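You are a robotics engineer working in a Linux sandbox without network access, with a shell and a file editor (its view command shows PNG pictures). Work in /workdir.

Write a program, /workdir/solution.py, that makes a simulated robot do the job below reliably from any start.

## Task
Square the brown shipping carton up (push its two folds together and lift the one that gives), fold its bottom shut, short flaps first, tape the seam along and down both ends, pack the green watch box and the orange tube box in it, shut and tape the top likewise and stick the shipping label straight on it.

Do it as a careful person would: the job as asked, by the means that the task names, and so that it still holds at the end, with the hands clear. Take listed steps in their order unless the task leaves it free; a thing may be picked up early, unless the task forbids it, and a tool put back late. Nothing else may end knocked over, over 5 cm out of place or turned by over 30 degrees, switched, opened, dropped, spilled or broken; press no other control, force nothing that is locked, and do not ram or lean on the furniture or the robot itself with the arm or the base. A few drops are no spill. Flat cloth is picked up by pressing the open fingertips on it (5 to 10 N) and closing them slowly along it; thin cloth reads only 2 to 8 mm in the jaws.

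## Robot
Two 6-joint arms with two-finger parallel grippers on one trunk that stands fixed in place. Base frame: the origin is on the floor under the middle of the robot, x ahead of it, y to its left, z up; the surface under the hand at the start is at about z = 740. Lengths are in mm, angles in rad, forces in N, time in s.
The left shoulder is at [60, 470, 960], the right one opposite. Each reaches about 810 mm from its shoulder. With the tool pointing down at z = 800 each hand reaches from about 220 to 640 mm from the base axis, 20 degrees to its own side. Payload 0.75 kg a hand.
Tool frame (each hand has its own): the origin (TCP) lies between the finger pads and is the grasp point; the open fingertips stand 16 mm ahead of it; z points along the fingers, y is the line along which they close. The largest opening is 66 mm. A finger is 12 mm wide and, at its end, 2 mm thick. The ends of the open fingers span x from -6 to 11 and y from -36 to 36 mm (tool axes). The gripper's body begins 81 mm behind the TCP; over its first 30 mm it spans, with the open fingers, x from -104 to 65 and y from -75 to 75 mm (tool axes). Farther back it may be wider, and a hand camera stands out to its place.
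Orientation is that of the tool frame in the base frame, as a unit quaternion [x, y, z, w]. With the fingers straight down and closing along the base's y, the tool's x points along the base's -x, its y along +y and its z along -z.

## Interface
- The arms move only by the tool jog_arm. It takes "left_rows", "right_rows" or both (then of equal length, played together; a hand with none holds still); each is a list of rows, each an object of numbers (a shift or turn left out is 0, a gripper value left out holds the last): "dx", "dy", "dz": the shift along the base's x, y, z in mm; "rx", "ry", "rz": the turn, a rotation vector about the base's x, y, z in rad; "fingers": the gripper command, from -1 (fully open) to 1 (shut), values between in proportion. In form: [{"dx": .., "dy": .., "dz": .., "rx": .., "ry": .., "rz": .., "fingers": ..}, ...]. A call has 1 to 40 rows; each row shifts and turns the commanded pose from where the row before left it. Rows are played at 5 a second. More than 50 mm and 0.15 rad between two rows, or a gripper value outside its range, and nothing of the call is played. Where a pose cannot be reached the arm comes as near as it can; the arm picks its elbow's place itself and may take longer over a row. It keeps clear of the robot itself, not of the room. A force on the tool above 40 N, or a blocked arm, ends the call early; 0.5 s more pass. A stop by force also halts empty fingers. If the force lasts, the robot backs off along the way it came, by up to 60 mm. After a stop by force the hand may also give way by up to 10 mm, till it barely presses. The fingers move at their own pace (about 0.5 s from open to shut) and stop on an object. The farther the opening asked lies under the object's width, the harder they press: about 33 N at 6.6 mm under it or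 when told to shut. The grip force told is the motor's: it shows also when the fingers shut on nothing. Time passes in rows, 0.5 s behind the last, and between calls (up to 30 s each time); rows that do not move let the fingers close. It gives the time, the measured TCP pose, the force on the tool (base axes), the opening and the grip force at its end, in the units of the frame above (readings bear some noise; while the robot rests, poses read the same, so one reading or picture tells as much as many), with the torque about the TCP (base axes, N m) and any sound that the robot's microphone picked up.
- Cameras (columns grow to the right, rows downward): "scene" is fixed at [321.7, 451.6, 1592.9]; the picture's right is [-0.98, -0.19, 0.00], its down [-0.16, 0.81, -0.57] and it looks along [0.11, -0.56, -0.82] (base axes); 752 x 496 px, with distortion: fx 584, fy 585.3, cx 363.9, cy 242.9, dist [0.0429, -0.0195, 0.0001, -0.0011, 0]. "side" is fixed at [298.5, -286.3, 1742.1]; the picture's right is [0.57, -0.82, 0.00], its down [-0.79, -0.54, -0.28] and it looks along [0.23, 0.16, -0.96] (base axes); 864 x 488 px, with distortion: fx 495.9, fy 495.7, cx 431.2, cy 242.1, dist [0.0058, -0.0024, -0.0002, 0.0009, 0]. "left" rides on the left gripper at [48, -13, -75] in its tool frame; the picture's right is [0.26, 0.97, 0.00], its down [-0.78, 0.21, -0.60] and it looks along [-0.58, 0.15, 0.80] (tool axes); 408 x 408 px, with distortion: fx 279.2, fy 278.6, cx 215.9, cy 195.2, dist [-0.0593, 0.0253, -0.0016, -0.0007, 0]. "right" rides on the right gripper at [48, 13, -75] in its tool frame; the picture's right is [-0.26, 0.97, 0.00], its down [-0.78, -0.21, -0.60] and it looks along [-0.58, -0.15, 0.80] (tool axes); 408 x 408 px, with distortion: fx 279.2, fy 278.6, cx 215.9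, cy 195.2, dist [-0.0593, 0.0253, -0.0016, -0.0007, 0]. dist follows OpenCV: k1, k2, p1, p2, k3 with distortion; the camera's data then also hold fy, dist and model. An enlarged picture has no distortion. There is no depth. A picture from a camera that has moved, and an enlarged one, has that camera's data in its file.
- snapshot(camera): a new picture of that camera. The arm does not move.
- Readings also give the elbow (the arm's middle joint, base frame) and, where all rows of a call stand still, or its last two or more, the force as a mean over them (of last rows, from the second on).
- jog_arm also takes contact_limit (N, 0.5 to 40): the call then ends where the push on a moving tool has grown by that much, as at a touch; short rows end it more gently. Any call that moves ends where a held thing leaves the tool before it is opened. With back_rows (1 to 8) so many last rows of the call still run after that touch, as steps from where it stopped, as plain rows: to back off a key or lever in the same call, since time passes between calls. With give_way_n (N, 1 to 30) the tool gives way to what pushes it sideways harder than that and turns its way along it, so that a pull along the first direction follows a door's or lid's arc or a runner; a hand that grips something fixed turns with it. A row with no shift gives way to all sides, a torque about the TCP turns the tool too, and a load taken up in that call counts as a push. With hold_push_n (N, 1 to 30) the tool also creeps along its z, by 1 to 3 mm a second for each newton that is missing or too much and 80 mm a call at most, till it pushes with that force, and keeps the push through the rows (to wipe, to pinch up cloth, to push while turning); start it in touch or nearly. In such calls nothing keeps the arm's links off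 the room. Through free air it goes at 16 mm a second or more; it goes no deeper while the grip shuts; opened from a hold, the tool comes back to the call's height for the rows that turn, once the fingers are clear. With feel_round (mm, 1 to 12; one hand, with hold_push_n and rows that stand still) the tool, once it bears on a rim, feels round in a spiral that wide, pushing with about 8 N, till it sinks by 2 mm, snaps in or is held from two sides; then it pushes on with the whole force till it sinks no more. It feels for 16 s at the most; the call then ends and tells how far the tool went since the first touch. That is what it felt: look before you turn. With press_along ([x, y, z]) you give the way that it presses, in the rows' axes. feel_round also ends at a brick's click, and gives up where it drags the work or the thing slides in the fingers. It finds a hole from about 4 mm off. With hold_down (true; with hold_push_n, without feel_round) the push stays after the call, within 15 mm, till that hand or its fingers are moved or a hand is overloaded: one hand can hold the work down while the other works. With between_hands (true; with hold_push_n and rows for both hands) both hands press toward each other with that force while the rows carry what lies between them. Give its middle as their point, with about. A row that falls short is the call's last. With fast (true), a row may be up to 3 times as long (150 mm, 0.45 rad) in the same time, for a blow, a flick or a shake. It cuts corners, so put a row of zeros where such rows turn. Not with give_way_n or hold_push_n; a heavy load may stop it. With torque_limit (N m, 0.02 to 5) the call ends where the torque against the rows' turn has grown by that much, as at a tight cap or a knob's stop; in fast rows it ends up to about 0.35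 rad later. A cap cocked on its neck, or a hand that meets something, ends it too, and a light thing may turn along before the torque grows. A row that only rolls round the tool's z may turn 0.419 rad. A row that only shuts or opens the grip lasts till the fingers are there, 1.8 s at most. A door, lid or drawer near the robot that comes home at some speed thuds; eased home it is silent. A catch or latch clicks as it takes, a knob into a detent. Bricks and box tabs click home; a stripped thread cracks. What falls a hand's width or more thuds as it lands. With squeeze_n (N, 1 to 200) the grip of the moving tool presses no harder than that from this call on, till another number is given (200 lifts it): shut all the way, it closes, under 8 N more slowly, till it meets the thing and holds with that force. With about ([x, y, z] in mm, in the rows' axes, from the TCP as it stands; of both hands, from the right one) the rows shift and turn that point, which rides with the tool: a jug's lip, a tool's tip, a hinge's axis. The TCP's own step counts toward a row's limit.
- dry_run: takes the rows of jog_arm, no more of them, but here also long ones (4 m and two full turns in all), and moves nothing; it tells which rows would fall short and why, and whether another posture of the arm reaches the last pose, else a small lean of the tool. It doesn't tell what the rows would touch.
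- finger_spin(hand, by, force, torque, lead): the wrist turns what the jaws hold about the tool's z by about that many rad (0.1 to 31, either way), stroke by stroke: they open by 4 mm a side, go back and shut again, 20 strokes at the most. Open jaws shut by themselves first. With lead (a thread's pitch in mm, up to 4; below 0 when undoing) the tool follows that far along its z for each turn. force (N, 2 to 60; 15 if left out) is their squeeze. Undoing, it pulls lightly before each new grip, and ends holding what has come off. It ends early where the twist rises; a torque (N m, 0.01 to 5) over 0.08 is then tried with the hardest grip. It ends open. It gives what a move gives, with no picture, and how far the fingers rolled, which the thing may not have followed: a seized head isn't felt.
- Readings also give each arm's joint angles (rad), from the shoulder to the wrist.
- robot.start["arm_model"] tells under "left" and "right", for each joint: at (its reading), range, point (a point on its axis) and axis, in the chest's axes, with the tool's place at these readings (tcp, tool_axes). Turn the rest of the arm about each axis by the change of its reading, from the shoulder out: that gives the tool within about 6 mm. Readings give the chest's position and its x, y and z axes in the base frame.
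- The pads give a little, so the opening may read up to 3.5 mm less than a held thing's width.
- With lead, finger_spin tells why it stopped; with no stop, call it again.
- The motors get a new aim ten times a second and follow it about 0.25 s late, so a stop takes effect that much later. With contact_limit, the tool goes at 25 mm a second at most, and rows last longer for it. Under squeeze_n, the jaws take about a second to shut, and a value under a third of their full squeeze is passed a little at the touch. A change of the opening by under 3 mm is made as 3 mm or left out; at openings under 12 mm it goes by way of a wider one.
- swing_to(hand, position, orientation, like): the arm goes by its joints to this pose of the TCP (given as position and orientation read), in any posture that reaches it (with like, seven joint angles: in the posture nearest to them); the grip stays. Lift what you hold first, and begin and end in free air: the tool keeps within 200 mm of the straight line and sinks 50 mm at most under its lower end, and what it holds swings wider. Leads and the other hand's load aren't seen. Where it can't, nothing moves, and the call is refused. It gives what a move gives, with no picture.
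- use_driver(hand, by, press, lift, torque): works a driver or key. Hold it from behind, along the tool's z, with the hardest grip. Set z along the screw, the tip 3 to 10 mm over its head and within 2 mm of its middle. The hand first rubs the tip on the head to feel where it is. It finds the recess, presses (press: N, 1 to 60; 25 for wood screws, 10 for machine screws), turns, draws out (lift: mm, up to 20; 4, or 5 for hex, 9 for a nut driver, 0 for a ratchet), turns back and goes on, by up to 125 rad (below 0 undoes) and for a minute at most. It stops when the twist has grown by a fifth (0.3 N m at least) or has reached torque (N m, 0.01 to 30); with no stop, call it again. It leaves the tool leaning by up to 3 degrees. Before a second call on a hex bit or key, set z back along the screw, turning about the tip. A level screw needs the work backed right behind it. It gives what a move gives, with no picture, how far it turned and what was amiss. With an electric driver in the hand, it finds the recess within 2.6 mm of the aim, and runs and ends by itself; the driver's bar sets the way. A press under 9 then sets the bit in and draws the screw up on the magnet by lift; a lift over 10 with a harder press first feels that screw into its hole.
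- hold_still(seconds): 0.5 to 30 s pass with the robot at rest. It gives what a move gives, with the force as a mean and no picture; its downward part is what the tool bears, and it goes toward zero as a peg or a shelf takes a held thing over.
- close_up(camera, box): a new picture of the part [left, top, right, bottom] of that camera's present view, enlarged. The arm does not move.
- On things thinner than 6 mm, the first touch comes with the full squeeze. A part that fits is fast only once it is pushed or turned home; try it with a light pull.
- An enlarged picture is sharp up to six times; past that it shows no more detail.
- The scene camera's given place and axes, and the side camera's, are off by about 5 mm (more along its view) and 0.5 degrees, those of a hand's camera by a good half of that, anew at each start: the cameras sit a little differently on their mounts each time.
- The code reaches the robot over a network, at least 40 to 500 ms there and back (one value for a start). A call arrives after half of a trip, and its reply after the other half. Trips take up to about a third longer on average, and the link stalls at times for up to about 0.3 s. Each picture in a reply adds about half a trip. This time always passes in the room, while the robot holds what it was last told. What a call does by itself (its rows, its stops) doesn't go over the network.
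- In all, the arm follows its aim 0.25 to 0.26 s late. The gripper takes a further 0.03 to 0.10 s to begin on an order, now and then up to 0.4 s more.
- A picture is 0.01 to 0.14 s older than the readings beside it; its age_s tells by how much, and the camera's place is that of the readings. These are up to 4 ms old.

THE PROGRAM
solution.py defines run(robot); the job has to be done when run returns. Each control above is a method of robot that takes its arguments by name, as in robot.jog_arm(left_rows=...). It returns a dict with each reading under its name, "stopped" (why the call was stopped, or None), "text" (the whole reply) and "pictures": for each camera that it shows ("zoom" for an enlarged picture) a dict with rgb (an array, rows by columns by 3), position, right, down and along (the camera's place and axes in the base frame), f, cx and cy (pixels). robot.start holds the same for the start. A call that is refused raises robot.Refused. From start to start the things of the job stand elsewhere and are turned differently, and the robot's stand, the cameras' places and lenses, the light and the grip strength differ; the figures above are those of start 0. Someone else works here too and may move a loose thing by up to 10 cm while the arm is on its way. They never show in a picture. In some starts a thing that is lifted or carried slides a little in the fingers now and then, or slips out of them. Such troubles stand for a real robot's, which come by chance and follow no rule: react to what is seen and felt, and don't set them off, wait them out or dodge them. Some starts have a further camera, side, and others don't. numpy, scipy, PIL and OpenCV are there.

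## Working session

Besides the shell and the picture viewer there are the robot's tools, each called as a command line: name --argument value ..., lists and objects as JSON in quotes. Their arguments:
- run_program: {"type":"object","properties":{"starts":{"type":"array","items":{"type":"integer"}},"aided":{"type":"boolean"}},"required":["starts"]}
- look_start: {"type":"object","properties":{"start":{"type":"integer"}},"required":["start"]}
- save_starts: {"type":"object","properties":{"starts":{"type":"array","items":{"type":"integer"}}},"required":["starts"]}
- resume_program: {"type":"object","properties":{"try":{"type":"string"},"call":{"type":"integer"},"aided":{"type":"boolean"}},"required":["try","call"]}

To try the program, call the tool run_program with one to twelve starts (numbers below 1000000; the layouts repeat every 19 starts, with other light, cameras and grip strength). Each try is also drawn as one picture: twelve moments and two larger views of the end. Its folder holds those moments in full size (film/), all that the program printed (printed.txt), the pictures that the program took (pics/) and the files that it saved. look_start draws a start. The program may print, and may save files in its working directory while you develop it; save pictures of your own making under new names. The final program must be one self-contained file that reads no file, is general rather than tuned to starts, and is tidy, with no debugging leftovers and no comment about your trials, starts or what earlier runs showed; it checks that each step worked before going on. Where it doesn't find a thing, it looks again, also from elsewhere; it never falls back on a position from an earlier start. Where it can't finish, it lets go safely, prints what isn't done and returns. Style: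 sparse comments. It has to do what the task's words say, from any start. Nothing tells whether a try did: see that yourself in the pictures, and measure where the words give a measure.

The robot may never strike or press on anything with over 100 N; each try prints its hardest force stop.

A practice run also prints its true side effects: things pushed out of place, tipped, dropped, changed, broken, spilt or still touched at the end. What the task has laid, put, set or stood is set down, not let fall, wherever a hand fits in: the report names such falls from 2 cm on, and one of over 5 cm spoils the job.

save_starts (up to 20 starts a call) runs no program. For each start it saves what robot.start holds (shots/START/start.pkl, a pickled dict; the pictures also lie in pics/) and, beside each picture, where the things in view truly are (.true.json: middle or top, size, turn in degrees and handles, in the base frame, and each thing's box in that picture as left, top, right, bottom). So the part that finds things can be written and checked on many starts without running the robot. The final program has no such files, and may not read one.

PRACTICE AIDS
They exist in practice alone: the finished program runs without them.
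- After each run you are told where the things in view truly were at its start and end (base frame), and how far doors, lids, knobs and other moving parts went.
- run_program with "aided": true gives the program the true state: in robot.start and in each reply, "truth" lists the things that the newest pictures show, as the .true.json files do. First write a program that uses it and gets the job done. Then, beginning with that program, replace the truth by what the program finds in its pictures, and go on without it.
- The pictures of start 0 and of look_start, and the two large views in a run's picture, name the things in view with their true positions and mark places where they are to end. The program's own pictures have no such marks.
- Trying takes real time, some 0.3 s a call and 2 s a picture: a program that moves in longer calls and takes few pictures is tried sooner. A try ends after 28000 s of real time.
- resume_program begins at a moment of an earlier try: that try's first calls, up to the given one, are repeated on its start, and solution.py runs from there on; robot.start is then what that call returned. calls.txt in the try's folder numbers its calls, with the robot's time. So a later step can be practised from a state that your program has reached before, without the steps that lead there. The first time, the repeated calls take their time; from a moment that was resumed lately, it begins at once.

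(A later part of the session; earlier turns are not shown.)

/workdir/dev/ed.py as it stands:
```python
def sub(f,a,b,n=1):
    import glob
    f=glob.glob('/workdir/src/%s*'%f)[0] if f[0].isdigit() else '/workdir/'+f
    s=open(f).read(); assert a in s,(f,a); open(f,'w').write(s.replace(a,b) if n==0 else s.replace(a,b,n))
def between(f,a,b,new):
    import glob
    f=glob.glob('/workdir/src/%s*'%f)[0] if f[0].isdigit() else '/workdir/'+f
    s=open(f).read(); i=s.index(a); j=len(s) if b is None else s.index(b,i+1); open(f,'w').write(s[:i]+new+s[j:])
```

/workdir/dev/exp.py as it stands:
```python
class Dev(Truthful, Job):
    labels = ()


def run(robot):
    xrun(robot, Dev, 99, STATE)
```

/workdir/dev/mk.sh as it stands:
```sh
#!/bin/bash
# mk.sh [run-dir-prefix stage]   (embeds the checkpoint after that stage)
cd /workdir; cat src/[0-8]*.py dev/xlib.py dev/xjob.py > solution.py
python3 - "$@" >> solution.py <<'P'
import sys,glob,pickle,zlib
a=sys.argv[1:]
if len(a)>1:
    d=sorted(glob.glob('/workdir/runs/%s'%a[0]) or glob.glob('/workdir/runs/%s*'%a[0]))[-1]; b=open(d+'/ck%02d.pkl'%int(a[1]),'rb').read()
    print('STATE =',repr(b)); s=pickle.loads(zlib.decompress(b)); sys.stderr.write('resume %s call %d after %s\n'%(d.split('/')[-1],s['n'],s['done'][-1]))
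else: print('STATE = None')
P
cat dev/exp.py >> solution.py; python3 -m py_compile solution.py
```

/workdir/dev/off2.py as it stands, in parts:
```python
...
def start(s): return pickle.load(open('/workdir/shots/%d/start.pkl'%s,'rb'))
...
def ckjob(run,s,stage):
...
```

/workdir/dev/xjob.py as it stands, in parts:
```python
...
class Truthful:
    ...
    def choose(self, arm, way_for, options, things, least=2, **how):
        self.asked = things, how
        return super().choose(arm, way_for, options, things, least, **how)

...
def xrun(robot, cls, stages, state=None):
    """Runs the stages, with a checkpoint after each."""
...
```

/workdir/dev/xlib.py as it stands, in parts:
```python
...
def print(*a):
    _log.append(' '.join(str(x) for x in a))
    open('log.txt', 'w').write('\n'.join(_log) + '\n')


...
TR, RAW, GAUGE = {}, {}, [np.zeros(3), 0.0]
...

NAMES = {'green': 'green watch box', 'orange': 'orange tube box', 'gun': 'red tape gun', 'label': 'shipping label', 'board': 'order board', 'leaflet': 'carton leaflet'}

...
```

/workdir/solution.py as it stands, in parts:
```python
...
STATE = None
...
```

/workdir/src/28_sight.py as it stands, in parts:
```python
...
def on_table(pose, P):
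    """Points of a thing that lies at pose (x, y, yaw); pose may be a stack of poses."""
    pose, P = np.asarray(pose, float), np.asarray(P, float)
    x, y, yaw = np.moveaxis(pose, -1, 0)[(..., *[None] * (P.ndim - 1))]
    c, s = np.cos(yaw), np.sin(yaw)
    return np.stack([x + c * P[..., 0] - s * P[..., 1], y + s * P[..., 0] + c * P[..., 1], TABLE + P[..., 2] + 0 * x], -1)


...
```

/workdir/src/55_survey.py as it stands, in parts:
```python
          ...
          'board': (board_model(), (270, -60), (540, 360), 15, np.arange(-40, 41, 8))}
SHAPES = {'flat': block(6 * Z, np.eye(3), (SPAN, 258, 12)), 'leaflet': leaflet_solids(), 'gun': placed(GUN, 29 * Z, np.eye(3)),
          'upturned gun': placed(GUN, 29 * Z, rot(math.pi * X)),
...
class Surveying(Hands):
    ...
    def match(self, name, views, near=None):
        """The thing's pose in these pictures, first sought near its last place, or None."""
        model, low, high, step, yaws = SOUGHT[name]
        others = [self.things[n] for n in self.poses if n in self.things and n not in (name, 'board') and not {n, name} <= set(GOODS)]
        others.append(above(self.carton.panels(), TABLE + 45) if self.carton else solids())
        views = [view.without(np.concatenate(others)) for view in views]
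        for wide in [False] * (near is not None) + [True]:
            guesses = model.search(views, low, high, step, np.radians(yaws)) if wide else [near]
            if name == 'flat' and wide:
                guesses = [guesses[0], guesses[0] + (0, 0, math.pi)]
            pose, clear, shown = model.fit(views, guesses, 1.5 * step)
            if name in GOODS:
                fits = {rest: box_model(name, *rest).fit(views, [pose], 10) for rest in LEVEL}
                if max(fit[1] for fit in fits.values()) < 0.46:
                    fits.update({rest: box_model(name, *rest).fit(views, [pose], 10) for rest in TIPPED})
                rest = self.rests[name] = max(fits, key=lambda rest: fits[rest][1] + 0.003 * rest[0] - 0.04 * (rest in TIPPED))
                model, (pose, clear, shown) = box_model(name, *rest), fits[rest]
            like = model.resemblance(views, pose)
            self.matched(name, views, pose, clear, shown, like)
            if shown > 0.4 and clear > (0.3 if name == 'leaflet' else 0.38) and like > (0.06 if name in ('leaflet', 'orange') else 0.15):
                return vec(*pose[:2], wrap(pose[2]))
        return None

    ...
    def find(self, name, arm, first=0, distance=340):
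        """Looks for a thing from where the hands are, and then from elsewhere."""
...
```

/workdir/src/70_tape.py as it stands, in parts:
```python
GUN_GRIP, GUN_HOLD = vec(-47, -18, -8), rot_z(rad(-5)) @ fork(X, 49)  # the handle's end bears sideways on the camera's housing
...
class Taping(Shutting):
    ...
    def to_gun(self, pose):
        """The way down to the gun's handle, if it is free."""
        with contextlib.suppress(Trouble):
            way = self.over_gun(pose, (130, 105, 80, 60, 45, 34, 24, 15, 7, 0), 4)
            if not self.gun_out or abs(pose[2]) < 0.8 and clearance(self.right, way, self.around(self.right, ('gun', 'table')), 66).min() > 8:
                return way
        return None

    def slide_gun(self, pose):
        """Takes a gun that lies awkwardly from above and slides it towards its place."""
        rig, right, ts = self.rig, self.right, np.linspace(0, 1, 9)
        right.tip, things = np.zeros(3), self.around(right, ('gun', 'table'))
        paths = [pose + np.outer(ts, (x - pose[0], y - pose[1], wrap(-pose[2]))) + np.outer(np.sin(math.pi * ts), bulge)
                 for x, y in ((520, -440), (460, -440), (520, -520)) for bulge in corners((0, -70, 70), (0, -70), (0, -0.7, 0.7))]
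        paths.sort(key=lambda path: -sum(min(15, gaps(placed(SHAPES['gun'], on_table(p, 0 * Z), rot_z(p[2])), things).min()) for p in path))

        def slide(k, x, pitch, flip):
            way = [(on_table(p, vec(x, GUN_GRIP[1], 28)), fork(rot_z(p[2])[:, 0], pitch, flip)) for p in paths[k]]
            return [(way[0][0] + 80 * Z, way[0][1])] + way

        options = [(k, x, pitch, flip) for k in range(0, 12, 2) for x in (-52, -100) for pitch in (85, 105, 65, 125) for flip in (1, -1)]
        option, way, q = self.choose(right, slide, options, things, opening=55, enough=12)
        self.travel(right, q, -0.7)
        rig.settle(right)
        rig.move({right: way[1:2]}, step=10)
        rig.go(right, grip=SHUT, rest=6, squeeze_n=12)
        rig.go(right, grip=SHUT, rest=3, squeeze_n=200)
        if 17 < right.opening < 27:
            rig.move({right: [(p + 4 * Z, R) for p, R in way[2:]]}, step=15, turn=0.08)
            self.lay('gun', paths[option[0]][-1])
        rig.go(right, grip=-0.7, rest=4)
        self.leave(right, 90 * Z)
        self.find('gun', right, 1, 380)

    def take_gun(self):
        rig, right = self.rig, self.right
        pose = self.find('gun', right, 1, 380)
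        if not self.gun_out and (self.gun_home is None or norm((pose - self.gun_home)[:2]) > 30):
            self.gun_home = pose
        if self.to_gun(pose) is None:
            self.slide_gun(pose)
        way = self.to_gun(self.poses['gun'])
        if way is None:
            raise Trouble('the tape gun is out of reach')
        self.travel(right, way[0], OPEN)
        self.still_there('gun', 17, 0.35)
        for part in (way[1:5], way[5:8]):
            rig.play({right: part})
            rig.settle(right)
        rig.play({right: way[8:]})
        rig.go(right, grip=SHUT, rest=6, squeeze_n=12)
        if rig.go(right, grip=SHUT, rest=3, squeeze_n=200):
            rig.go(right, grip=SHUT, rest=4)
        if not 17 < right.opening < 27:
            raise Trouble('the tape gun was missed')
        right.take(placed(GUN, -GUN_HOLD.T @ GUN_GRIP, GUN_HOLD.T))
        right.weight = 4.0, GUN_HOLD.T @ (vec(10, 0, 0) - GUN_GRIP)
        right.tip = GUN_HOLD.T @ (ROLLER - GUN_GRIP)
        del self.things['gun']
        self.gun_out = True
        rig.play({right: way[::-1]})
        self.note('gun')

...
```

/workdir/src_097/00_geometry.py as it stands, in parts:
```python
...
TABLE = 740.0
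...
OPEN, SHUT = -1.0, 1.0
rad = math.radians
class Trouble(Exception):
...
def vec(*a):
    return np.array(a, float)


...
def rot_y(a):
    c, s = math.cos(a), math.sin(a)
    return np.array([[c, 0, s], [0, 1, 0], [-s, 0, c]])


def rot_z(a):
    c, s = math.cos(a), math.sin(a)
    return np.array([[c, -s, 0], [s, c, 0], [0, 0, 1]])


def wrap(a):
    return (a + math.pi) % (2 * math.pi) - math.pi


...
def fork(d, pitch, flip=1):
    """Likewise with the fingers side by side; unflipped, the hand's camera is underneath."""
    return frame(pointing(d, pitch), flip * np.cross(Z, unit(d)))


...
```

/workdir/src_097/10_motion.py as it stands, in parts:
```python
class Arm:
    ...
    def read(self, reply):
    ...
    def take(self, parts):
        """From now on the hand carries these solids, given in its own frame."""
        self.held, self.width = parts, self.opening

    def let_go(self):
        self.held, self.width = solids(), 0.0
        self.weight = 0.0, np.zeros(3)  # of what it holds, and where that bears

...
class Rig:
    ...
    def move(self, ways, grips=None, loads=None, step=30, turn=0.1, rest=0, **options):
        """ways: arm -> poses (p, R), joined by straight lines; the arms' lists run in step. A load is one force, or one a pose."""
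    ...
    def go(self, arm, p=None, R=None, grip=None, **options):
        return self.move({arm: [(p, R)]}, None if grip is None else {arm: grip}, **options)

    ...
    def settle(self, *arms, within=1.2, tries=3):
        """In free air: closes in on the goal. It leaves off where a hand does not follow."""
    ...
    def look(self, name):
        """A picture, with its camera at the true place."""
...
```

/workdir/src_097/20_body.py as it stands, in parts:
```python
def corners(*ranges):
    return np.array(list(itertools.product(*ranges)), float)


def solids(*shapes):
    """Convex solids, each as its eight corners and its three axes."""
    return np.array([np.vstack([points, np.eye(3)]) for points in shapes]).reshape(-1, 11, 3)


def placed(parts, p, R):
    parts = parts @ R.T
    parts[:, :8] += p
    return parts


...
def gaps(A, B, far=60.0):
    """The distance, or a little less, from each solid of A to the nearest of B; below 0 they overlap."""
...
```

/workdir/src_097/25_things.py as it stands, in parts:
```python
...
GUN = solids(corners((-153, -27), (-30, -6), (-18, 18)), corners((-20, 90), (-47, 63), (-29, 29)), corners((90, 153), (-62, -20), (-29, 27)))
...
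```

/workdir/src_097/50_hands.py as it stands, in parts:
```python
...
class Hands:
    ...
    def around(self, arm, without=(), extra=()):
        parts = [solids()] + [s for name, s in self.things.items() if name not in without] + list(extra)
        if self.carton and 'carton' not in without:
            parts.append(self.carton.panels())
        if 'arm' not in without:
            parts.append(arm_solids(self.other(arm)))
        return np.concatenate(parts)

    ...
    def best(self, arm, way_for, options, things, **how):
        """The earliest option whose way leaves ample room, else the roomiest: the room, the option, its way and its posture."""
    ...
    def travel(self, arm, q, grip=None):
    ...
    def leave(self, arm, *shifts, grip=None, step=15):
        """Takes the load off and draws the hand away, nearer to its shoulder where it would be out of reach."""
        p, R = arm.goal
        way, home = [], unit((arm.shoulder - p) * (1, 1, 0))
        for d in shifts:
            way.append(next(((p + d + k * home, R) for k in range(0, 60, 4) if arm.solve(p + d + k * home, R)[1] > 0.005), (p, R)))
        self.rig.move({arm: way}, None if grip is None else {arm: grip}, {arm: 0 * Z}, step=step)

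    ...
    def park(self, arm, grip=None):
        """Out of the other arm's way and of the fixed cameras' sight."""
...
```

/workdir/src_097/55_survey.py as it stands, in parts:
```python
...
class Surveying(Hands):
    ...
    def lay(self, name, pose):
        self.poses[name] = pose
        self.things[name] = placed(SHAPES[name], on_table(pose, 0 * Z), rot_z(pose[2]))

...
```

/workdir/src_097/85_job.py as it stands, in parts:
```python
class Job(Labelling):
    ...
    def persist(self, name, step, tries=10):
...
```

View /workdir/v/a.png

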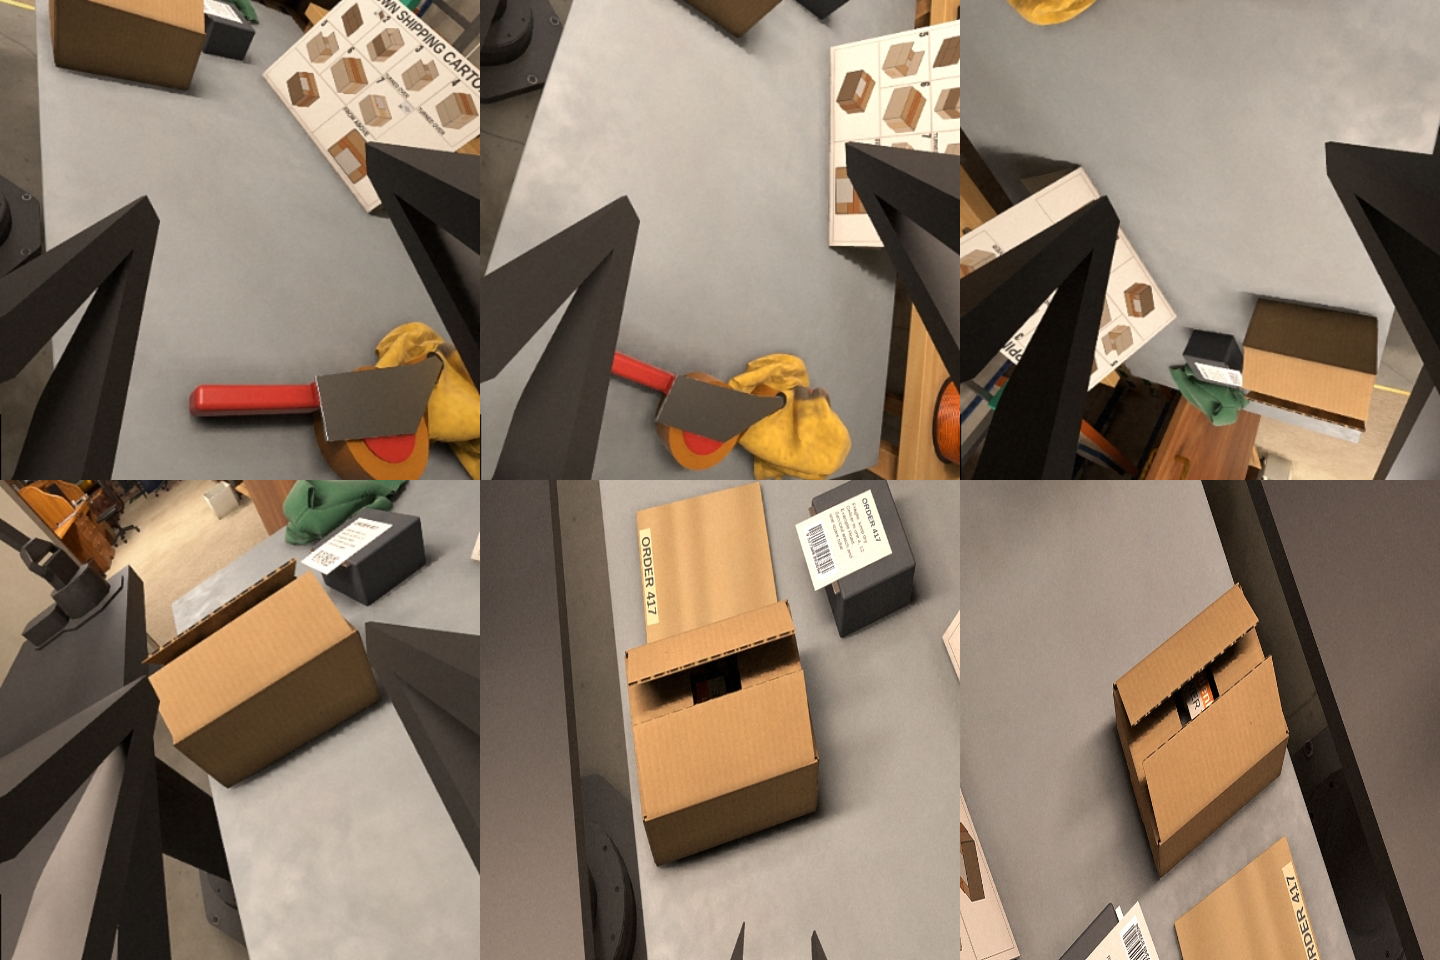

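```bash
cd /workdir; cp -r src src_098; cat dev/ed.py; grep -n "def on_table" -A4 src/*.py; python3 - <<'P'
exec(open('dev/ed.py').read())
sub('55',"""            if shown > 0.4 and clear > (0.3 if name == 'leaflet' else 0.38) and like > (0.06 if name in ('leaflet', 'orange') else 0.15):
""","""            if shown > 0.4 and np.greater((clear, like), SURE.get(name, (0.38, 0.15))).all():
""")
sub('55',"""SHAPES = {'flat'""","""# How clear its outline must be, and how like it its colours.
SURE = {'leaflet': (0.3, 0.06), 'orange': (0.38, 0.06), 'gun': (0.38, 0.22), 'upturned gun': (0.45, 0.7)}
SHAPES = {'flat'""")
between('70',"    def slide_gun(self, pose):","        if not self.gun_out and (self.gun_home is None",'''    def lead_gun(self, way_for, options, loose=0):
        """Takes the handle from above and leads it along a way, over so many of its poses in a loose grip."""
        rig, right = self.rig, self.right
        right.tip = np.zeros(3)
        option, way, q = self.choose(right, way_for, options, self.around(right, ('gun', 'upturned gun', 'table')), opening=55, enough=12)
        self.travel(right, q, -0.7)
        rig.settle(right)
        rig.move({right: way[1:2]}, step=10)
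        rig.go(right, grip=SHUT, rest=6, squeeze_n=12)
        if not 17 < right.opening < 27:
            raise Trouble('the tape gun was missed')
        right.take(solids())
        rig.move({right: way[1:2 + loose]}, step=20)
        rig.go(right, grip=SHUT, rest=3, squeeze_n=200)
        rig.move({right: way[2 + loose:]}, step=15, turn=0.08)
        right.let_go()
        rig.go(right, grip=-0.7, rest=4)
        self.leave(right, 90 * Z)
        return option

    def slide_gun(self, pose):
        """Slides a gun that lies awkwardly towards its place."""
        ts, things = np.linspace(0, 1, 9), self.around(self.right, ('gun', 'table'))
        paths = [pose + np.outer(ts, (x - pose[0], y - pose[1], wrap(-pose[2]))) + np.outer(np.sin(math.pi * ts), bulge)
                 for x, y in ((520, -440), (460, -440), (520, -520)) for bulge in corners((0, -70, 70), (0, -70), (0, -0.7, 0.7))]
        paths.sort(key=lambda path: -sum(min(15, gaps(placed(SHAPES['gun'], on_table(p, 0 * Z), rot_z(p[2])), things).min()) for p in path))

        def slide(k, x, pitch, flip):
            return [(on_table(p, vec(x, GUN_GRIP[1], z)), fork(rot_z(p[2])[:, 0], pitch, flip))
                    for p, z in zip([pose, *paths[k]], [108, 28] + [32] * 8)]

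        options = [(k, x, pitch, flip) for k in range(0, 12, 2) for x in (-52, -100) for pitch in (85, 105, 65, 125) for flip in (1, -1)]
        self.lay('gun', paths[self.lead_gun(slide, options)[0]][-1])

    def turn_gun_back(self, pose):
        """Lifts an upturned gun by the end of its handle, turns it round as it hangs, and lays it down from its nose."""
        p, top, place = on_table(pose, vec(-115, 18, 24)), vec(470, -480, TABLE + 320), np.clip(self.gun_home[:2], (420, -600), (450, -440))

        def turn(yaw, sense, pitch, flip):
            by, R = wrap(yaw - pose[2]) + sense * math.pi, fork(rot_z(pose[2])[:, 0], pitch, flip)
            way = [(p + 80 * Z, R), (p, R), (0.75 * p + 0.25 * top + 80 * Z, R)]
            way += [(top, fork(rot_z(pose[2] + by * t)[:, 0], 90, flip)) for t in np.linspace(0, 1, 4)]
            for tilt, up in [(80, 40)] + [(tilt, 0) for tilt in range(80, -1, -10)]:
                end = vec(153 + 0.75 * tilt, -18, up) + rot_y(rad(tilt)) @ vec(-268, 0, 29)
                way.append((on_table(vec(*place, yaw), end), fork(rot_z(yaw)[:, 0], 105 - 0.6 * tilt, -flip)))
            return way

        options = [(yaw, sense, pitch, flip) for pitch in (85, 105, 65, 125) for yaw in (0.1, 0.35, -0.3) for sense in (1, -1) for flip in (1, -1)]
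        self.lay('gun', vec(*place, self.lead_gun(turn, options, 5)[0]))
        del self.things['upturned gun']

    def find_gun(self):
        """A gun that has slipped may lie on its other side."""
        self.things.pop('upturned gun', None)
        try:
            return self.find('gun', self.right, 1, 380)
        except Trouble:
            if not self.gun_out:
                raise
        self.things.pop('gun', None)
        self.turn_gun_back(self.find('upturned gun', self.right, 1, 380))
        return self.find('gun', self.right, 1, 380)

    def take_gun(self):
        rig, right = self.rig, self.right
        pose = self.find_gun()
''')
sub('70',"""            self.slide_gun(pose)
        way = self.to_gun(self.poses['gun'])
""","""            self.slide_gun(pose)
            pose = self.find_gun()
        way = self.to_gun(pose)
""")
P
sed -i "s/^NAMES = {'green'/NAMES = {'upturned gun': 'red tape gun', 'green'/" dev/xlib.py; ls dev; cat dev/simall; sed -n 1,80p dev/sim.py
```

```text
def sub(f,a,b,n=1):
    import glob
    f=glob.glob('/workdir/src/%s*'%f)[0] if f[0].isdigit() else '/workdir/'+f
    s=open(f).read(); assert a in s,(f,a); open(f,'w').write(s.replace(a,b) if n==0 else s.replace(a,b,n))
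def between(f,a,b,new):
    import glob
    f=glob.glob('/workdir/src/%s*'%f)[0] if f[0].isdigit() else '/workdir/'+f
    s=open(f).read(); i=s.index(a); j=len(s) if b is None else s.index(b,i+1); open(f,'w').write(s[:i]+new+s[j:])
src/28_sight.py:11:def on_table(pose, P):
src/28_sight.py-12-    """Points of a thing that lies at pose (x, y, yaw); pose may be a stack of poses."""
src/28_sight.py-13-    pose, P = np.asarray(pose, float), np.asarray(P, float)
src/28_sight.py-14-    x, y, yaw = np.moveaxis(pose, -1, 0)[(..., *[None] * (P.ndim - 1))]
src/28_sight.py-15-    c, s = np.cos(yaw), np.sin(yaw)
base.py
cal1.py
cal2.py
cal3.py
ck.py
corner.py
corner2.py
corner3.py
corner4.py
corner5.py
dry1.py
ed.py
exp.py
exp_025.py
exp_052.py
exp_cam.py
exp_lib.py
exp_main.py
exp_normal.py
exp_noside.py
exp_slide.py
exp_var.py
final.py
g2.pkl
g2.py
g3.py
g4.pkl
g4.py
gdata.pkl
gdata.py
grips.py
gshow.py
gunway.py
held.py
jl
k1.py
lag1.py
lag2.py
lag3.py
lag4.py
lag5.py
lag6.py
leg.py
legs.py
lever.py
lg
mk.sh
mont.py
near.py
near3.py
nearpic.py
off.py
off2.py
rest.py
scan1.py
scan2.py
scan3.py
scan4.py
scan5.py
short.py
sim.py
simall
strip.py
swivel.py
tapes.py
top.py
vis1.py
vis2.py
xjob.py
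xlib.py
#!/bin/bash
# simall "starts" [args]
st=${1:-$(seq 0 18)}; shift
echo $st | tr ' ' '\n' | xargs -P2 -I{} sh -c "OMP_NUM_THREADS=1 python3 /workdir/dev/sim.py {} $* > /tmp/sim_{}.log 2>&1"
# kinematic stub: runs solution.py's run() without physics
import sys,pickle,json,glob,numpy as np
from scipy.spatial.transform import Rotation
src=open('/workdir/solution.py').read(); G={'__name__':'sol'}
import os; os.makedirs('/tmp/sim%d'%os.getpid()); os.chdir('/tmp/sim%d'%os.getpid()); exec(compile(src,'solution.py','exec'),G)
s=int(sys.argv[1]) if len(sys.argv)>1 else 0
class Robot:
    class Refused(Exception): pass
    def __init__(self):
        self.start=pickle.load(open('/workdir/shots/%d/start.pkl'%s,'rb')); T={}
        for f in glob.glob('/workdir/shots/%d/pics/*.true.json'%s):
            for t in json.load(open(f))['things']: T[t['name']]=t
        self.start['truth']=list(T.values()); self.r=dict(self.start); self.r['stopped']=None; self.r['text']=''
    def jog_arm(self,**k):
        rig=G['RIG']
        for h,a in rig.arms.items():
            if h+'_rows' in k:
                q=a.goal_q; p,R=a.chain(q)[:2]
                self.r[h+'_position']=p; self.r[h+'_orientation']=Rotation.from_matrix(R).as_quat(); self.r[h+'_joint angles']=np.insert(q,2,0)
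                n=len(k[h+'_rows'])
                f=k[h+'_rows'][-1].get('fingers')
                if f is not None and k.get('squeeze_n')==10: self.r[h+'_opening']=54 if self.r[h+'_opening']>60 else 37
                elif f is not None: self.r[h+'_opening']=max(21.8 if h=='right' and p[1]<-380 and p[2]<800 else 2.2*(h=='right' or p[2]<840 and p[0]>430),33*(1-f))
        self.r['time_s']+=0.2*n+0.7
        return dict(self.r)
    def swing_to(self,hand,position,orientation,like):
        self.r[hand+'_position']=position; self.r[hand+'_orientation']=orientation; self.r[hand+'_joint angles']=like; return dict(self.r)
    def sync(self,a):
        h=a.name; q=a.goal_q; p,R=a.chain(q)[:2]
        self.r[h+'_position']=p; self.r[h+'_orientation']=Rotation.from_matrix(R).as_quat(); self.r[h+'_joint angles']=np.insert(q,2,0); self.r[h+'_opening']=a.opening
    def snapshot(self,camera): return dict(pictures=self.start['pictures'],text='')
    def hold_still(self,seconds): return dict(self.r)
    def close_up(self,camera,box): return dict(pictures={'zoom':self.start['pictures'][camera]},text='')
R0=G['Rig'].__init__
def init(self,robot): R0(self,robot); G['RIG']=self
G['Rig'].__init__=init
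G['SIM']=True; G['LAYOUT']=pickle.load(open('/workdir/v/layouts.pkl','rb'))[s%19]; G['ARGS']=sys.argv[2:]
try: G['run'](Robot())
except G['Trouble'] as e: pass
finally: os.system('rm -rf /tmp/sim%d'%os.getpid()); print('\n'.join(G['_log']))
```

```bash
cd /workdir; cat dev/off2.py; cat dev/exp_slide.py
```

```text
import json,glob,pickle,sys,os
exec(''.join(open(f).read() for f in sorted(glob.glob('/workdir/src/[0-8]*.py'))))
from PIL import Image
np.set_printoptions(precision=1, suppress=True, linewidth=200)
def rundir(n=None,s=None):
    return sorted(glob.glob('/workdir/runs/'+('' if n is None else '%03d'%n)+'*'+('' if s is None else 'start%d'%s)))[-1]
def loadpic(path):
    d=json.load(open(path[:-4]+'.json')); d['rgb']=np.array(Image.open(path).convert('RGB')); return d
def load(n,k,s=None):
    return Camera(loadpic(sorted(glob.glob(rundir(n,s)+'/pics/%03d_*.png'%k))[0]))
def rect(cam,o,ex,ey,xr,yr,s=3,grid=20,g=0.7):
    xs=np.arange(xr[0],xr[1],1/s); ys=np.arange(yr[1],yr[0],-1/s)
    P=np.asarray(o,float)+xs[None,:,None]*np.asarray(ex,float)+ys[:,None,None]*np.asarray(ey,float)
    uv=cam.project(P).astype(np.float32)
    im=cv2.remap(cam.rgb,uv[...,0],uv[...,1],cv2.INTER_LINEAR)
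    im=(255*(im/255.)**g).astype(np.uint8)
    if grid:
        o2=im.copy()
        for x in range(int(np.ceil(xr[0]/grid)*grid),int(xr[1]),grid):
            c=int((x-xr[0])*s); cv2.line(o2,(c,0),(c,im.shape[0]),(0,255,255),1); cv2.putText(im,str(x),(c+1,10),0,0.33,(0,0,255))
        for y in range(int(np.ceil(yr[0]/grid)*grid),int(yr[1]),grid):
            c=int((yr[1]-y)*s); cv2.line(o2,(0,c),(im.shape[1],c),(0,255,255),1); cv2.putText(im,str(y),(1,c-2),0,0.33,(0,0,255))
        im=cv2.addWeighted(im,0.75,o2,0.25,0)
    return im
def save(im,n='a'): Image.fromarray(im).save('/workdir/v/%s.png'%n)
def tile(ims,cols,W,H=None):
    H=H or int(W*0.66); out=np.zeros((H*((len(ims)+cols-1)//cols),W*cols,3),np.uint8)
    for k,a in enumerate(ims):
        s=min(W/a.shape[1],H/a.shape[0]); a=cv2.resize(a,(int(a.shape[1]*s),int(a.shape[0]*s)),interpolation=cv2.INTER_AREA)
        out[(k//cols)*H:(k//cols)*H+a.shape[0],(k%cols)*W:(k%cols)*W+a.shape[1]]=a
    return out
def outline(im,mask,col=(0,255,255)):
    im=np.ascontiguousarray(im); cv2.drawContours(im,cv2.findContours(mask.astype(np.uint8),cv2.RETR_LIST,cv2.CHAIN_APPROX_NONE)[0],-1,col,1); return im
def start(s): return pickle.load(open('/workdir/shots/%d/start.pkl'%s,'rb'))
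def truth(s):
    T={}
    for f in glob.glob('/workdir/shots/%d/pics/*.true.json'%s):
        for t in json.load(open(f))['things']: T[t['name'].replace('brown shipping ','')]=t
    return T
class Stub:
    def __init__(self,s): self.start=start(s)
def undump(path):
    d=pickle.load(open(path,'rb')); V=[]
    for v in d['views']:
        cam=Camera.__new__(Camera); cam.__dict__.update(v['cam']); cam.rgb=np.ascontiguousarray(cv2.imdecode(v['png'],1)[...,::-1])
        V.append(View(cam,np.unpackbits(v['free'])[:cam.rgb.shape[0]*cam.rgb.shape[1]].reshape(cam.rgb.shape[:2]),v['grey']))
    d['views']=V; return d
def dots(im,cam,P,col=(0,255,255),r=1):
    for u in cam.project(P): cv2.circle(im,(int(round(u[0]*4)),int(round(u[1]*4))),int(4*r),col,-1,cv2.LINE_AA,2)
def crop(im,cam,P,pad=15):
    u=cam.project(P); a=np.maximum(0,u.min(0)-pad).astype(int); b=(u.max(0)+pad).astype(int); c=im[a[1]:b[1],a[0]:b[0]]
    return c if c.size else im
def ckjob(run,s,stage):
    import zlib
    d=pickle.loads(zlib.decompress(open(rundir(run,s)+'/ck%02d.pkl'%stage,'rb').read())); job=Job(Stub(s if s<38 else s%19)); rig=job.rig
    def thaw(v):
        if isinstance(v,tuple) and v and isinstance(v[0],str):
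            if v[0]=='Carton': return Carton(**v[1])
            if v[0]=='Arm': return rig.arms[v[1]]
            if v[0]=='Camera':
                cam=Camera.__new__(Camera); cam.__dict__.update(v[1]); cam.rgb=np.zeros(v[2],np.uint8); return cam
        return v
    for h,a in rig.arms.items(): a.__dict__.update({k:thaw(v) for k,v in d['arms'][h].items()})
    rig.fixed_err=d['fixed_err']; rig.fixed={n:thaw(c) for n,c in d['fixed'].items()}
    for k,v in d['job'].items(): setattr(job,k,thaw(v))
    return job
class Dev(Truthful, Job):
    labels = ('laying',)
    primed = False

    def tape_shut(self):
        if not self.primed:
            self.primed = True
            for a in (self.left, self.right):
                a.let_go(); a.tip = np.zeros(3); a.resync()
            self.rig.look('scene')
            self.carton = self.carton.moved(vec(357, -196, rad(7))).but(upper=np.full(4, 90.))
            self.gun_home, self.gun_out = vec(385, -648, rad(12)), True
            self.things.pop('gun', None)
            self.stow_gun()
            print('STOWED', self.poses['gun'], true_pose('gun'))
            self.rig.look('scene'); print(TR.get('red tape gun'))
            raise SystemExit
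        super().tape_shut()

    def slide_gun(self, pose):
        print('  SLIDE', pose, true_pose('gun')); super().slide_gun(pose); print('  SLID', self.poses['gun'], true_pose('gun'))


def run(robot):
    try:
        xrun(robot, Dev, 99, STATE)
    except SystemExit:
        pass
```

```bash
cd /workdir; cat > dev/turn1.py <<'P'
exec(open('/workdir/dev/off2.py').read())
import time
job=ckjob(98,122,10); rng=np.random.default_rng(1); job.things.pop('gun',None)
class Done(Exception): pass
def lead(way_for,options,loose=0):
    job.right.tip=np.zeros(3)
    b=job.best(job.right,way_for,options,job.around(job.right,('gun','upturned gun','table')),opening=55,enough=12)
    raise Done(b)
job.lead_gun=lead
ok=0
for i in range(40):
    pose=vec(rng.uniform(340,620),rng.uniform(-790,-330),rng.uniform(-math.pi,math.pi) if i%2 else rng.normal(0,0.5))
    job.gun_home=vec(rng.uniform(375,500),rng.uniform(-650,-410),0.1); t=time.time()
    try: job.turn_gun_back(pose)
    except Done as e:
        b=e.args[0]; ok+=b[0]>2; print(np.round(pose[:2]),round(math.degrees(pose[2])),'home',np.round(job.gun_home[:2]),'room %.1f'%b[0],b[1],b[3],'%.1fs'%(time.time()-t))
print(ok)
P
python3 dev/turn1.py
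```

```text
[ 483. -353.] 9 home [ 494. -575.] room 12.0 (0.35, -1, 85, 1) [0.3 0.1 2.2 0.  0.8 0.2] 0.1s
[ 459. -409.] -33 home [ 444. -643.] room 12.0 (0.35, -1, 105, 1) [0.3 0.3 1.9 0.3 1.1 0.7] 0.2s
[ 551. -542.] -21 home [ 474. -577.] room 12.0 (0.35, -1, 85, 1) [-0.   0.3  1.9 -0.   0.9  0.4] 0.1s
[ 467. -728.] -35 home [ 400. -587.] room 12.0 (0.35, -1, 85, 1) [-0.5  0.2  2.   0.   0.9  0.1] 0.1s
[ 550. -661.] 37 home [ 498. -419.] room 12.0 (0.1, 1, 85, -1) [-0.6  0.5  1.6  0.1  1.1  1.9] 0.1s
[ 543. -541.] -80 home [ 395. -417.] room 12.0 (0.1, -1, 85, -1) [ 0.1  0.6  1.4 -0.1  1.2 -1.6] 0.1s
[ 484. -737.] -32 home [ 472. -503.] room 12.0 (0.35, -1, 85, 1) [-0.5  0.3  1.9  0.   0.9  0.1] 0.1s
[ 597. -772.] 10 home [ 432. -635.] room 12.0 (0.35, -1, 85, 1) [-0.7  0.7  1.3  0.1  1.2 -0.8] 0.1s
[ 520. -398.] -20 home [ 408. -448.] room 12.0 (0.35, -1, 85, 1) [ 0.3  0.3  2.  -0.   0.9  0.8] 0.1s
[ 483. -555.] 91 home [ 393. -453.] room 12.0 (0.1, 1, 85, -1) [-0.5  0.5  1.5  0.1  1.2  1. ] 0.1s
[ 531. -428.] -23 home [ 475. -604.] room 12.0 (0.35, -1, 85, 1) [ 0.3  0.3  1.9 -0.   0.9  0.8] 0.1s
[ 363. -397.] 130 home [ 485. -537.] room 12.0 (0.1, 1, 85, -1) [-0.1  0.3  1.9  0.1  1.   0.7] 0.1s
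[ 417. -787.] 8 home [ 465. -449.] room 12.0 (0.35, -1, 85, 1) [-1.   0.3  1.9  0.1  1.  -1.1] 0.1s
[ 419. -691.] 50 home [ 476. -419.] room 12.0 (0.1, 1, 85, -1) [-0.9  0.4  1.8  0.1  1.   1.4] 0.1s
[ 382. -568.] -9 home [ 428. -509.] room 12.0 (0.35, -1, 105, 1) [-0.3  0.1  2.3  0.   1.1 -0.1] 0.2s
[ 347. -480.] 151 home [ 478. -437.] room 12.0 (0.1, 1, 85, -1) [-0.2  0.4  1.8  0.1  1.1  0.3] 0.0s
[ 525. -677.] 6 home [ 401. -450.] room 12.0 (0.35, -1, 85, 1) [-0.6  0.3  1.9  0.1  0.9 -0.7] 0.1s
[ 358. -410.] -121 home [ 422. -574.] room 12.0 (0.35, -1, 105, 1) [0.3 0.3 2.  0.3 0.8 2.2] 0.3s
[ 534. -708.] 7 home [ 376. -587.] room 12.0 (0.35, -1, 85, 1) [-0.6  0.4  1.8  0.1  1.  -0.8] 0.1s
[ 458. -741.] 48 home [ 423. -476.] room 12.0 (0.1, 1, 85, -1) [-0.9  0.5  1.5  0.1  1.2  1.4] 0.1s
[ 523. -592.] 25 home [ 454. -456.] room 12.0 (0.35, -1, 85, 1) [-0.5  0.3  1.9  0.1  0.9 -0.9] 0.1s
[ 436. -540.] -109 home [ 500. -592.] room 12.0 (0.1, -1, 85, -1) [ 0.1  0.5  1.6 -0.1  1.1 -1.1] 0.1s
[ 412. -756.] 4 home [ 470. -483.] room 12.0 (0.35, -1, 85, 1) [-0.9  0.2  2.   0.1  0.9 -1. ] 0.1s
[ 376. -617.] -28 home [ 458. -541.] room 12.0 (0.35, -1, 105, 1) [-0.4  0.1  2.3  0.1  1.1  0.1] 0.2s
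[ 504. -404.] -44 home [ 421. -542.] room 12.0 (0.35, -1, 125, 1) [0.2 0.6 1.5 0.5 1.5 0.8] 0.5s
[ 443. -740.] -107 home [ 410. -575.] room 12.0 (0.1, -1, 85, -1) [-0.3  0.6  1.5 -0.1  1.1 -1.5] 0.1s
[ 428. -525.] 15 home [ 472. -460.] room 12.0 (0.35, -1, 85, 1) [-0.3 -0.   2.4  0.1  0.8 -0.6] 0.1s
[ 553. -515.] 150 home [ 461. -530.] room 12.0 (0.1, 1, 105, -1) [-0.2  0.9  1.  -0.1  1.1  0.4] 0.2s
[ 362. -565.] 42 home [ 392. -529.] room 12.0 (0.35, -1, 85, 1) [-0.7 -0.   2.4  0.2  0.8 -1.5] 0.1s
[ 560. -654.] 97 home [ 441. -614.] room 12.0 (0.1, 1, 105, -1) [-0.5  0.9  0.9 -0.2  1.3  1.1] 0.2s
[ 610. -605.] -17 home [ 481. -620.] room 12.0 (0.35, -1, 85, 1) [-0.2  0.5  1.6  0.   1.   0.1] 0.1s
[ 545. -704.] -39 home [ 404. -448.] room 12.0 (0.35, -1, 85, 1) [-0.3  0.4  1.7  0.   1.   0.4] 0.1s
[ 449. -342.] 0 home [ 462. -525.] room 3.8 (0.1, -1, 85, 1) [ 0.5  0.1  2.2 -0.   0.8  0.6] 0.4s
[ 427. -608.] 159 home [ 400. -413.] room 12.0 (0.1, 1, 85, -1) [-0.4  0.8  1.1  0.   1.4 -0. ] 0.1s
[ 552. -624.] -4 home [ 423. -558.] room 12.0 (0.35, -1, 85, 1) [-0.3  0.3  1.9  0.1  0.9 -0.3] 0.1s
[ 481. -782.] -2 home [ 496. -581.] room 12.0 (0.35, -1, 85, 1) [-0.8  0.4  1.8  0.1  1.  -0.8] 0.1s
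[ 550. -586.] 38 home [ 488. -646.] room 12.0 (0.1, 1, 85, -1) [-0.5  0.4  1.7  0.1  1.   2. ] 0.1s
[ 425. -330.] -86 home [ 481. -505.] room -26.5 (0.1, -1, 105, -1) [ 0.5  0.5  1.7  0.3  1.  -1.3] 0.5s
[ 566. -500.] -45 home [ 470. -644.] room 12.0 (0.1, -1, 85, -1) [ 0.2  0.5  1.7 -0.   1.  -2.1] 0.1s
[ 465. -619.] -8 home [ 391. -597.] room 12.0 (0.35, -1, 85, 1) [-0.4  0.1  2.2  0.1  0.8 -0.2] 0.1s
39
```

```bash
cd /workdir; cat > dev/exp_flip.py <<'P'
class Dev(Truthful, Job):
    labels = ()

    def steps(self):
        return super().steps()[:1] + [('flip', self.flips)]

    def gunnote(self, tag):
        self.rig.look('right'); self.rig.look('scene')
        t = TR.get('red tape gun', {}); print('  GUN', tag, np.round(t.get('centre', 0)), round(t.get('yaw', 0)), t.get('tilt'), 't=%.0f' % self.rig.last['time_s'], 'F', np.round(self.right.force), 'op', self.right.opening)

    def flip(self, pose, place, yaws):
        p, top = on_table(pose, vec(-115, -18, 28)), vec(470, -480, TABLE + 320)

        def turn(yaw, sense, pitch, flip):
            by, R = wrap(yaw - pose[2]) + sense * math.pi, fork(rot_z(pose[2])[:, 0], pitch, flip)
            way = [(p + 80 * Z, R), (p, R), (0.75 * p + 0.25 * top + 80 * Z, R)]
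            way += [(top, fork(rot_z(pose[2] + by * t)[:, 0], 90, flip)) for t in np.linspace(0, 1, 4)]
            for tilt, up in [(80, 40)] + [(tilt, 0) for tilt in range(80, -1, -10)]:
                end = vec(153 + 0.75 * tilt, 18, up) + rot_y(rad(tilt)) @ vec(-268, 0, 24)
                way.append((on_table(vec(*place, yaw), end), fork(rot_z(yaw)[:, 0], 105 - 0.6 * tilt, -flip)))
            return way

        options = [(yaw, sense, pitch, flip) for pitch in (85, 105, 65, 125) for yaw in yaws for sense in (1, -1) for flip in (1, -1)]
        self.lead_gun(turn, options, 5)

    def flips(self):
        rng = np.random.default_rng(int(self.rig.robot.start['left_position'][0] * 10))
        self.gun_home = self.poses['gun']
        for k in range(3):
            pose = self.find('gun', self.right, 1, 380)
            a = rng.uniform(-1.0, 0.6)
            self.flip(pose, vec(rng.uniform(420, 470), rng.uniform(-660, -560)), (a, a + 0.3, a - 0.3, 0.35))
            self.gunnote('flipped')
            self.things.pop('gun'); self.gun_out = True
            self.park(self.right)
            self.persist('stow', self.stow_gun, 4)
            self.gunnote('stowed'); print('  home', self.gun_home)

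    def turn_gun_back(self, pose):
        super().turn_gun_back(pose); self.gunnote('turned'); print('  planned', self.poses['gun'])


def run(robot):
    xrun(robot, Dev, 99, STATE)
P
cp dev/exp_flip.py dev/exp.py; dev/mk.sh
```

```text
(no output)
```

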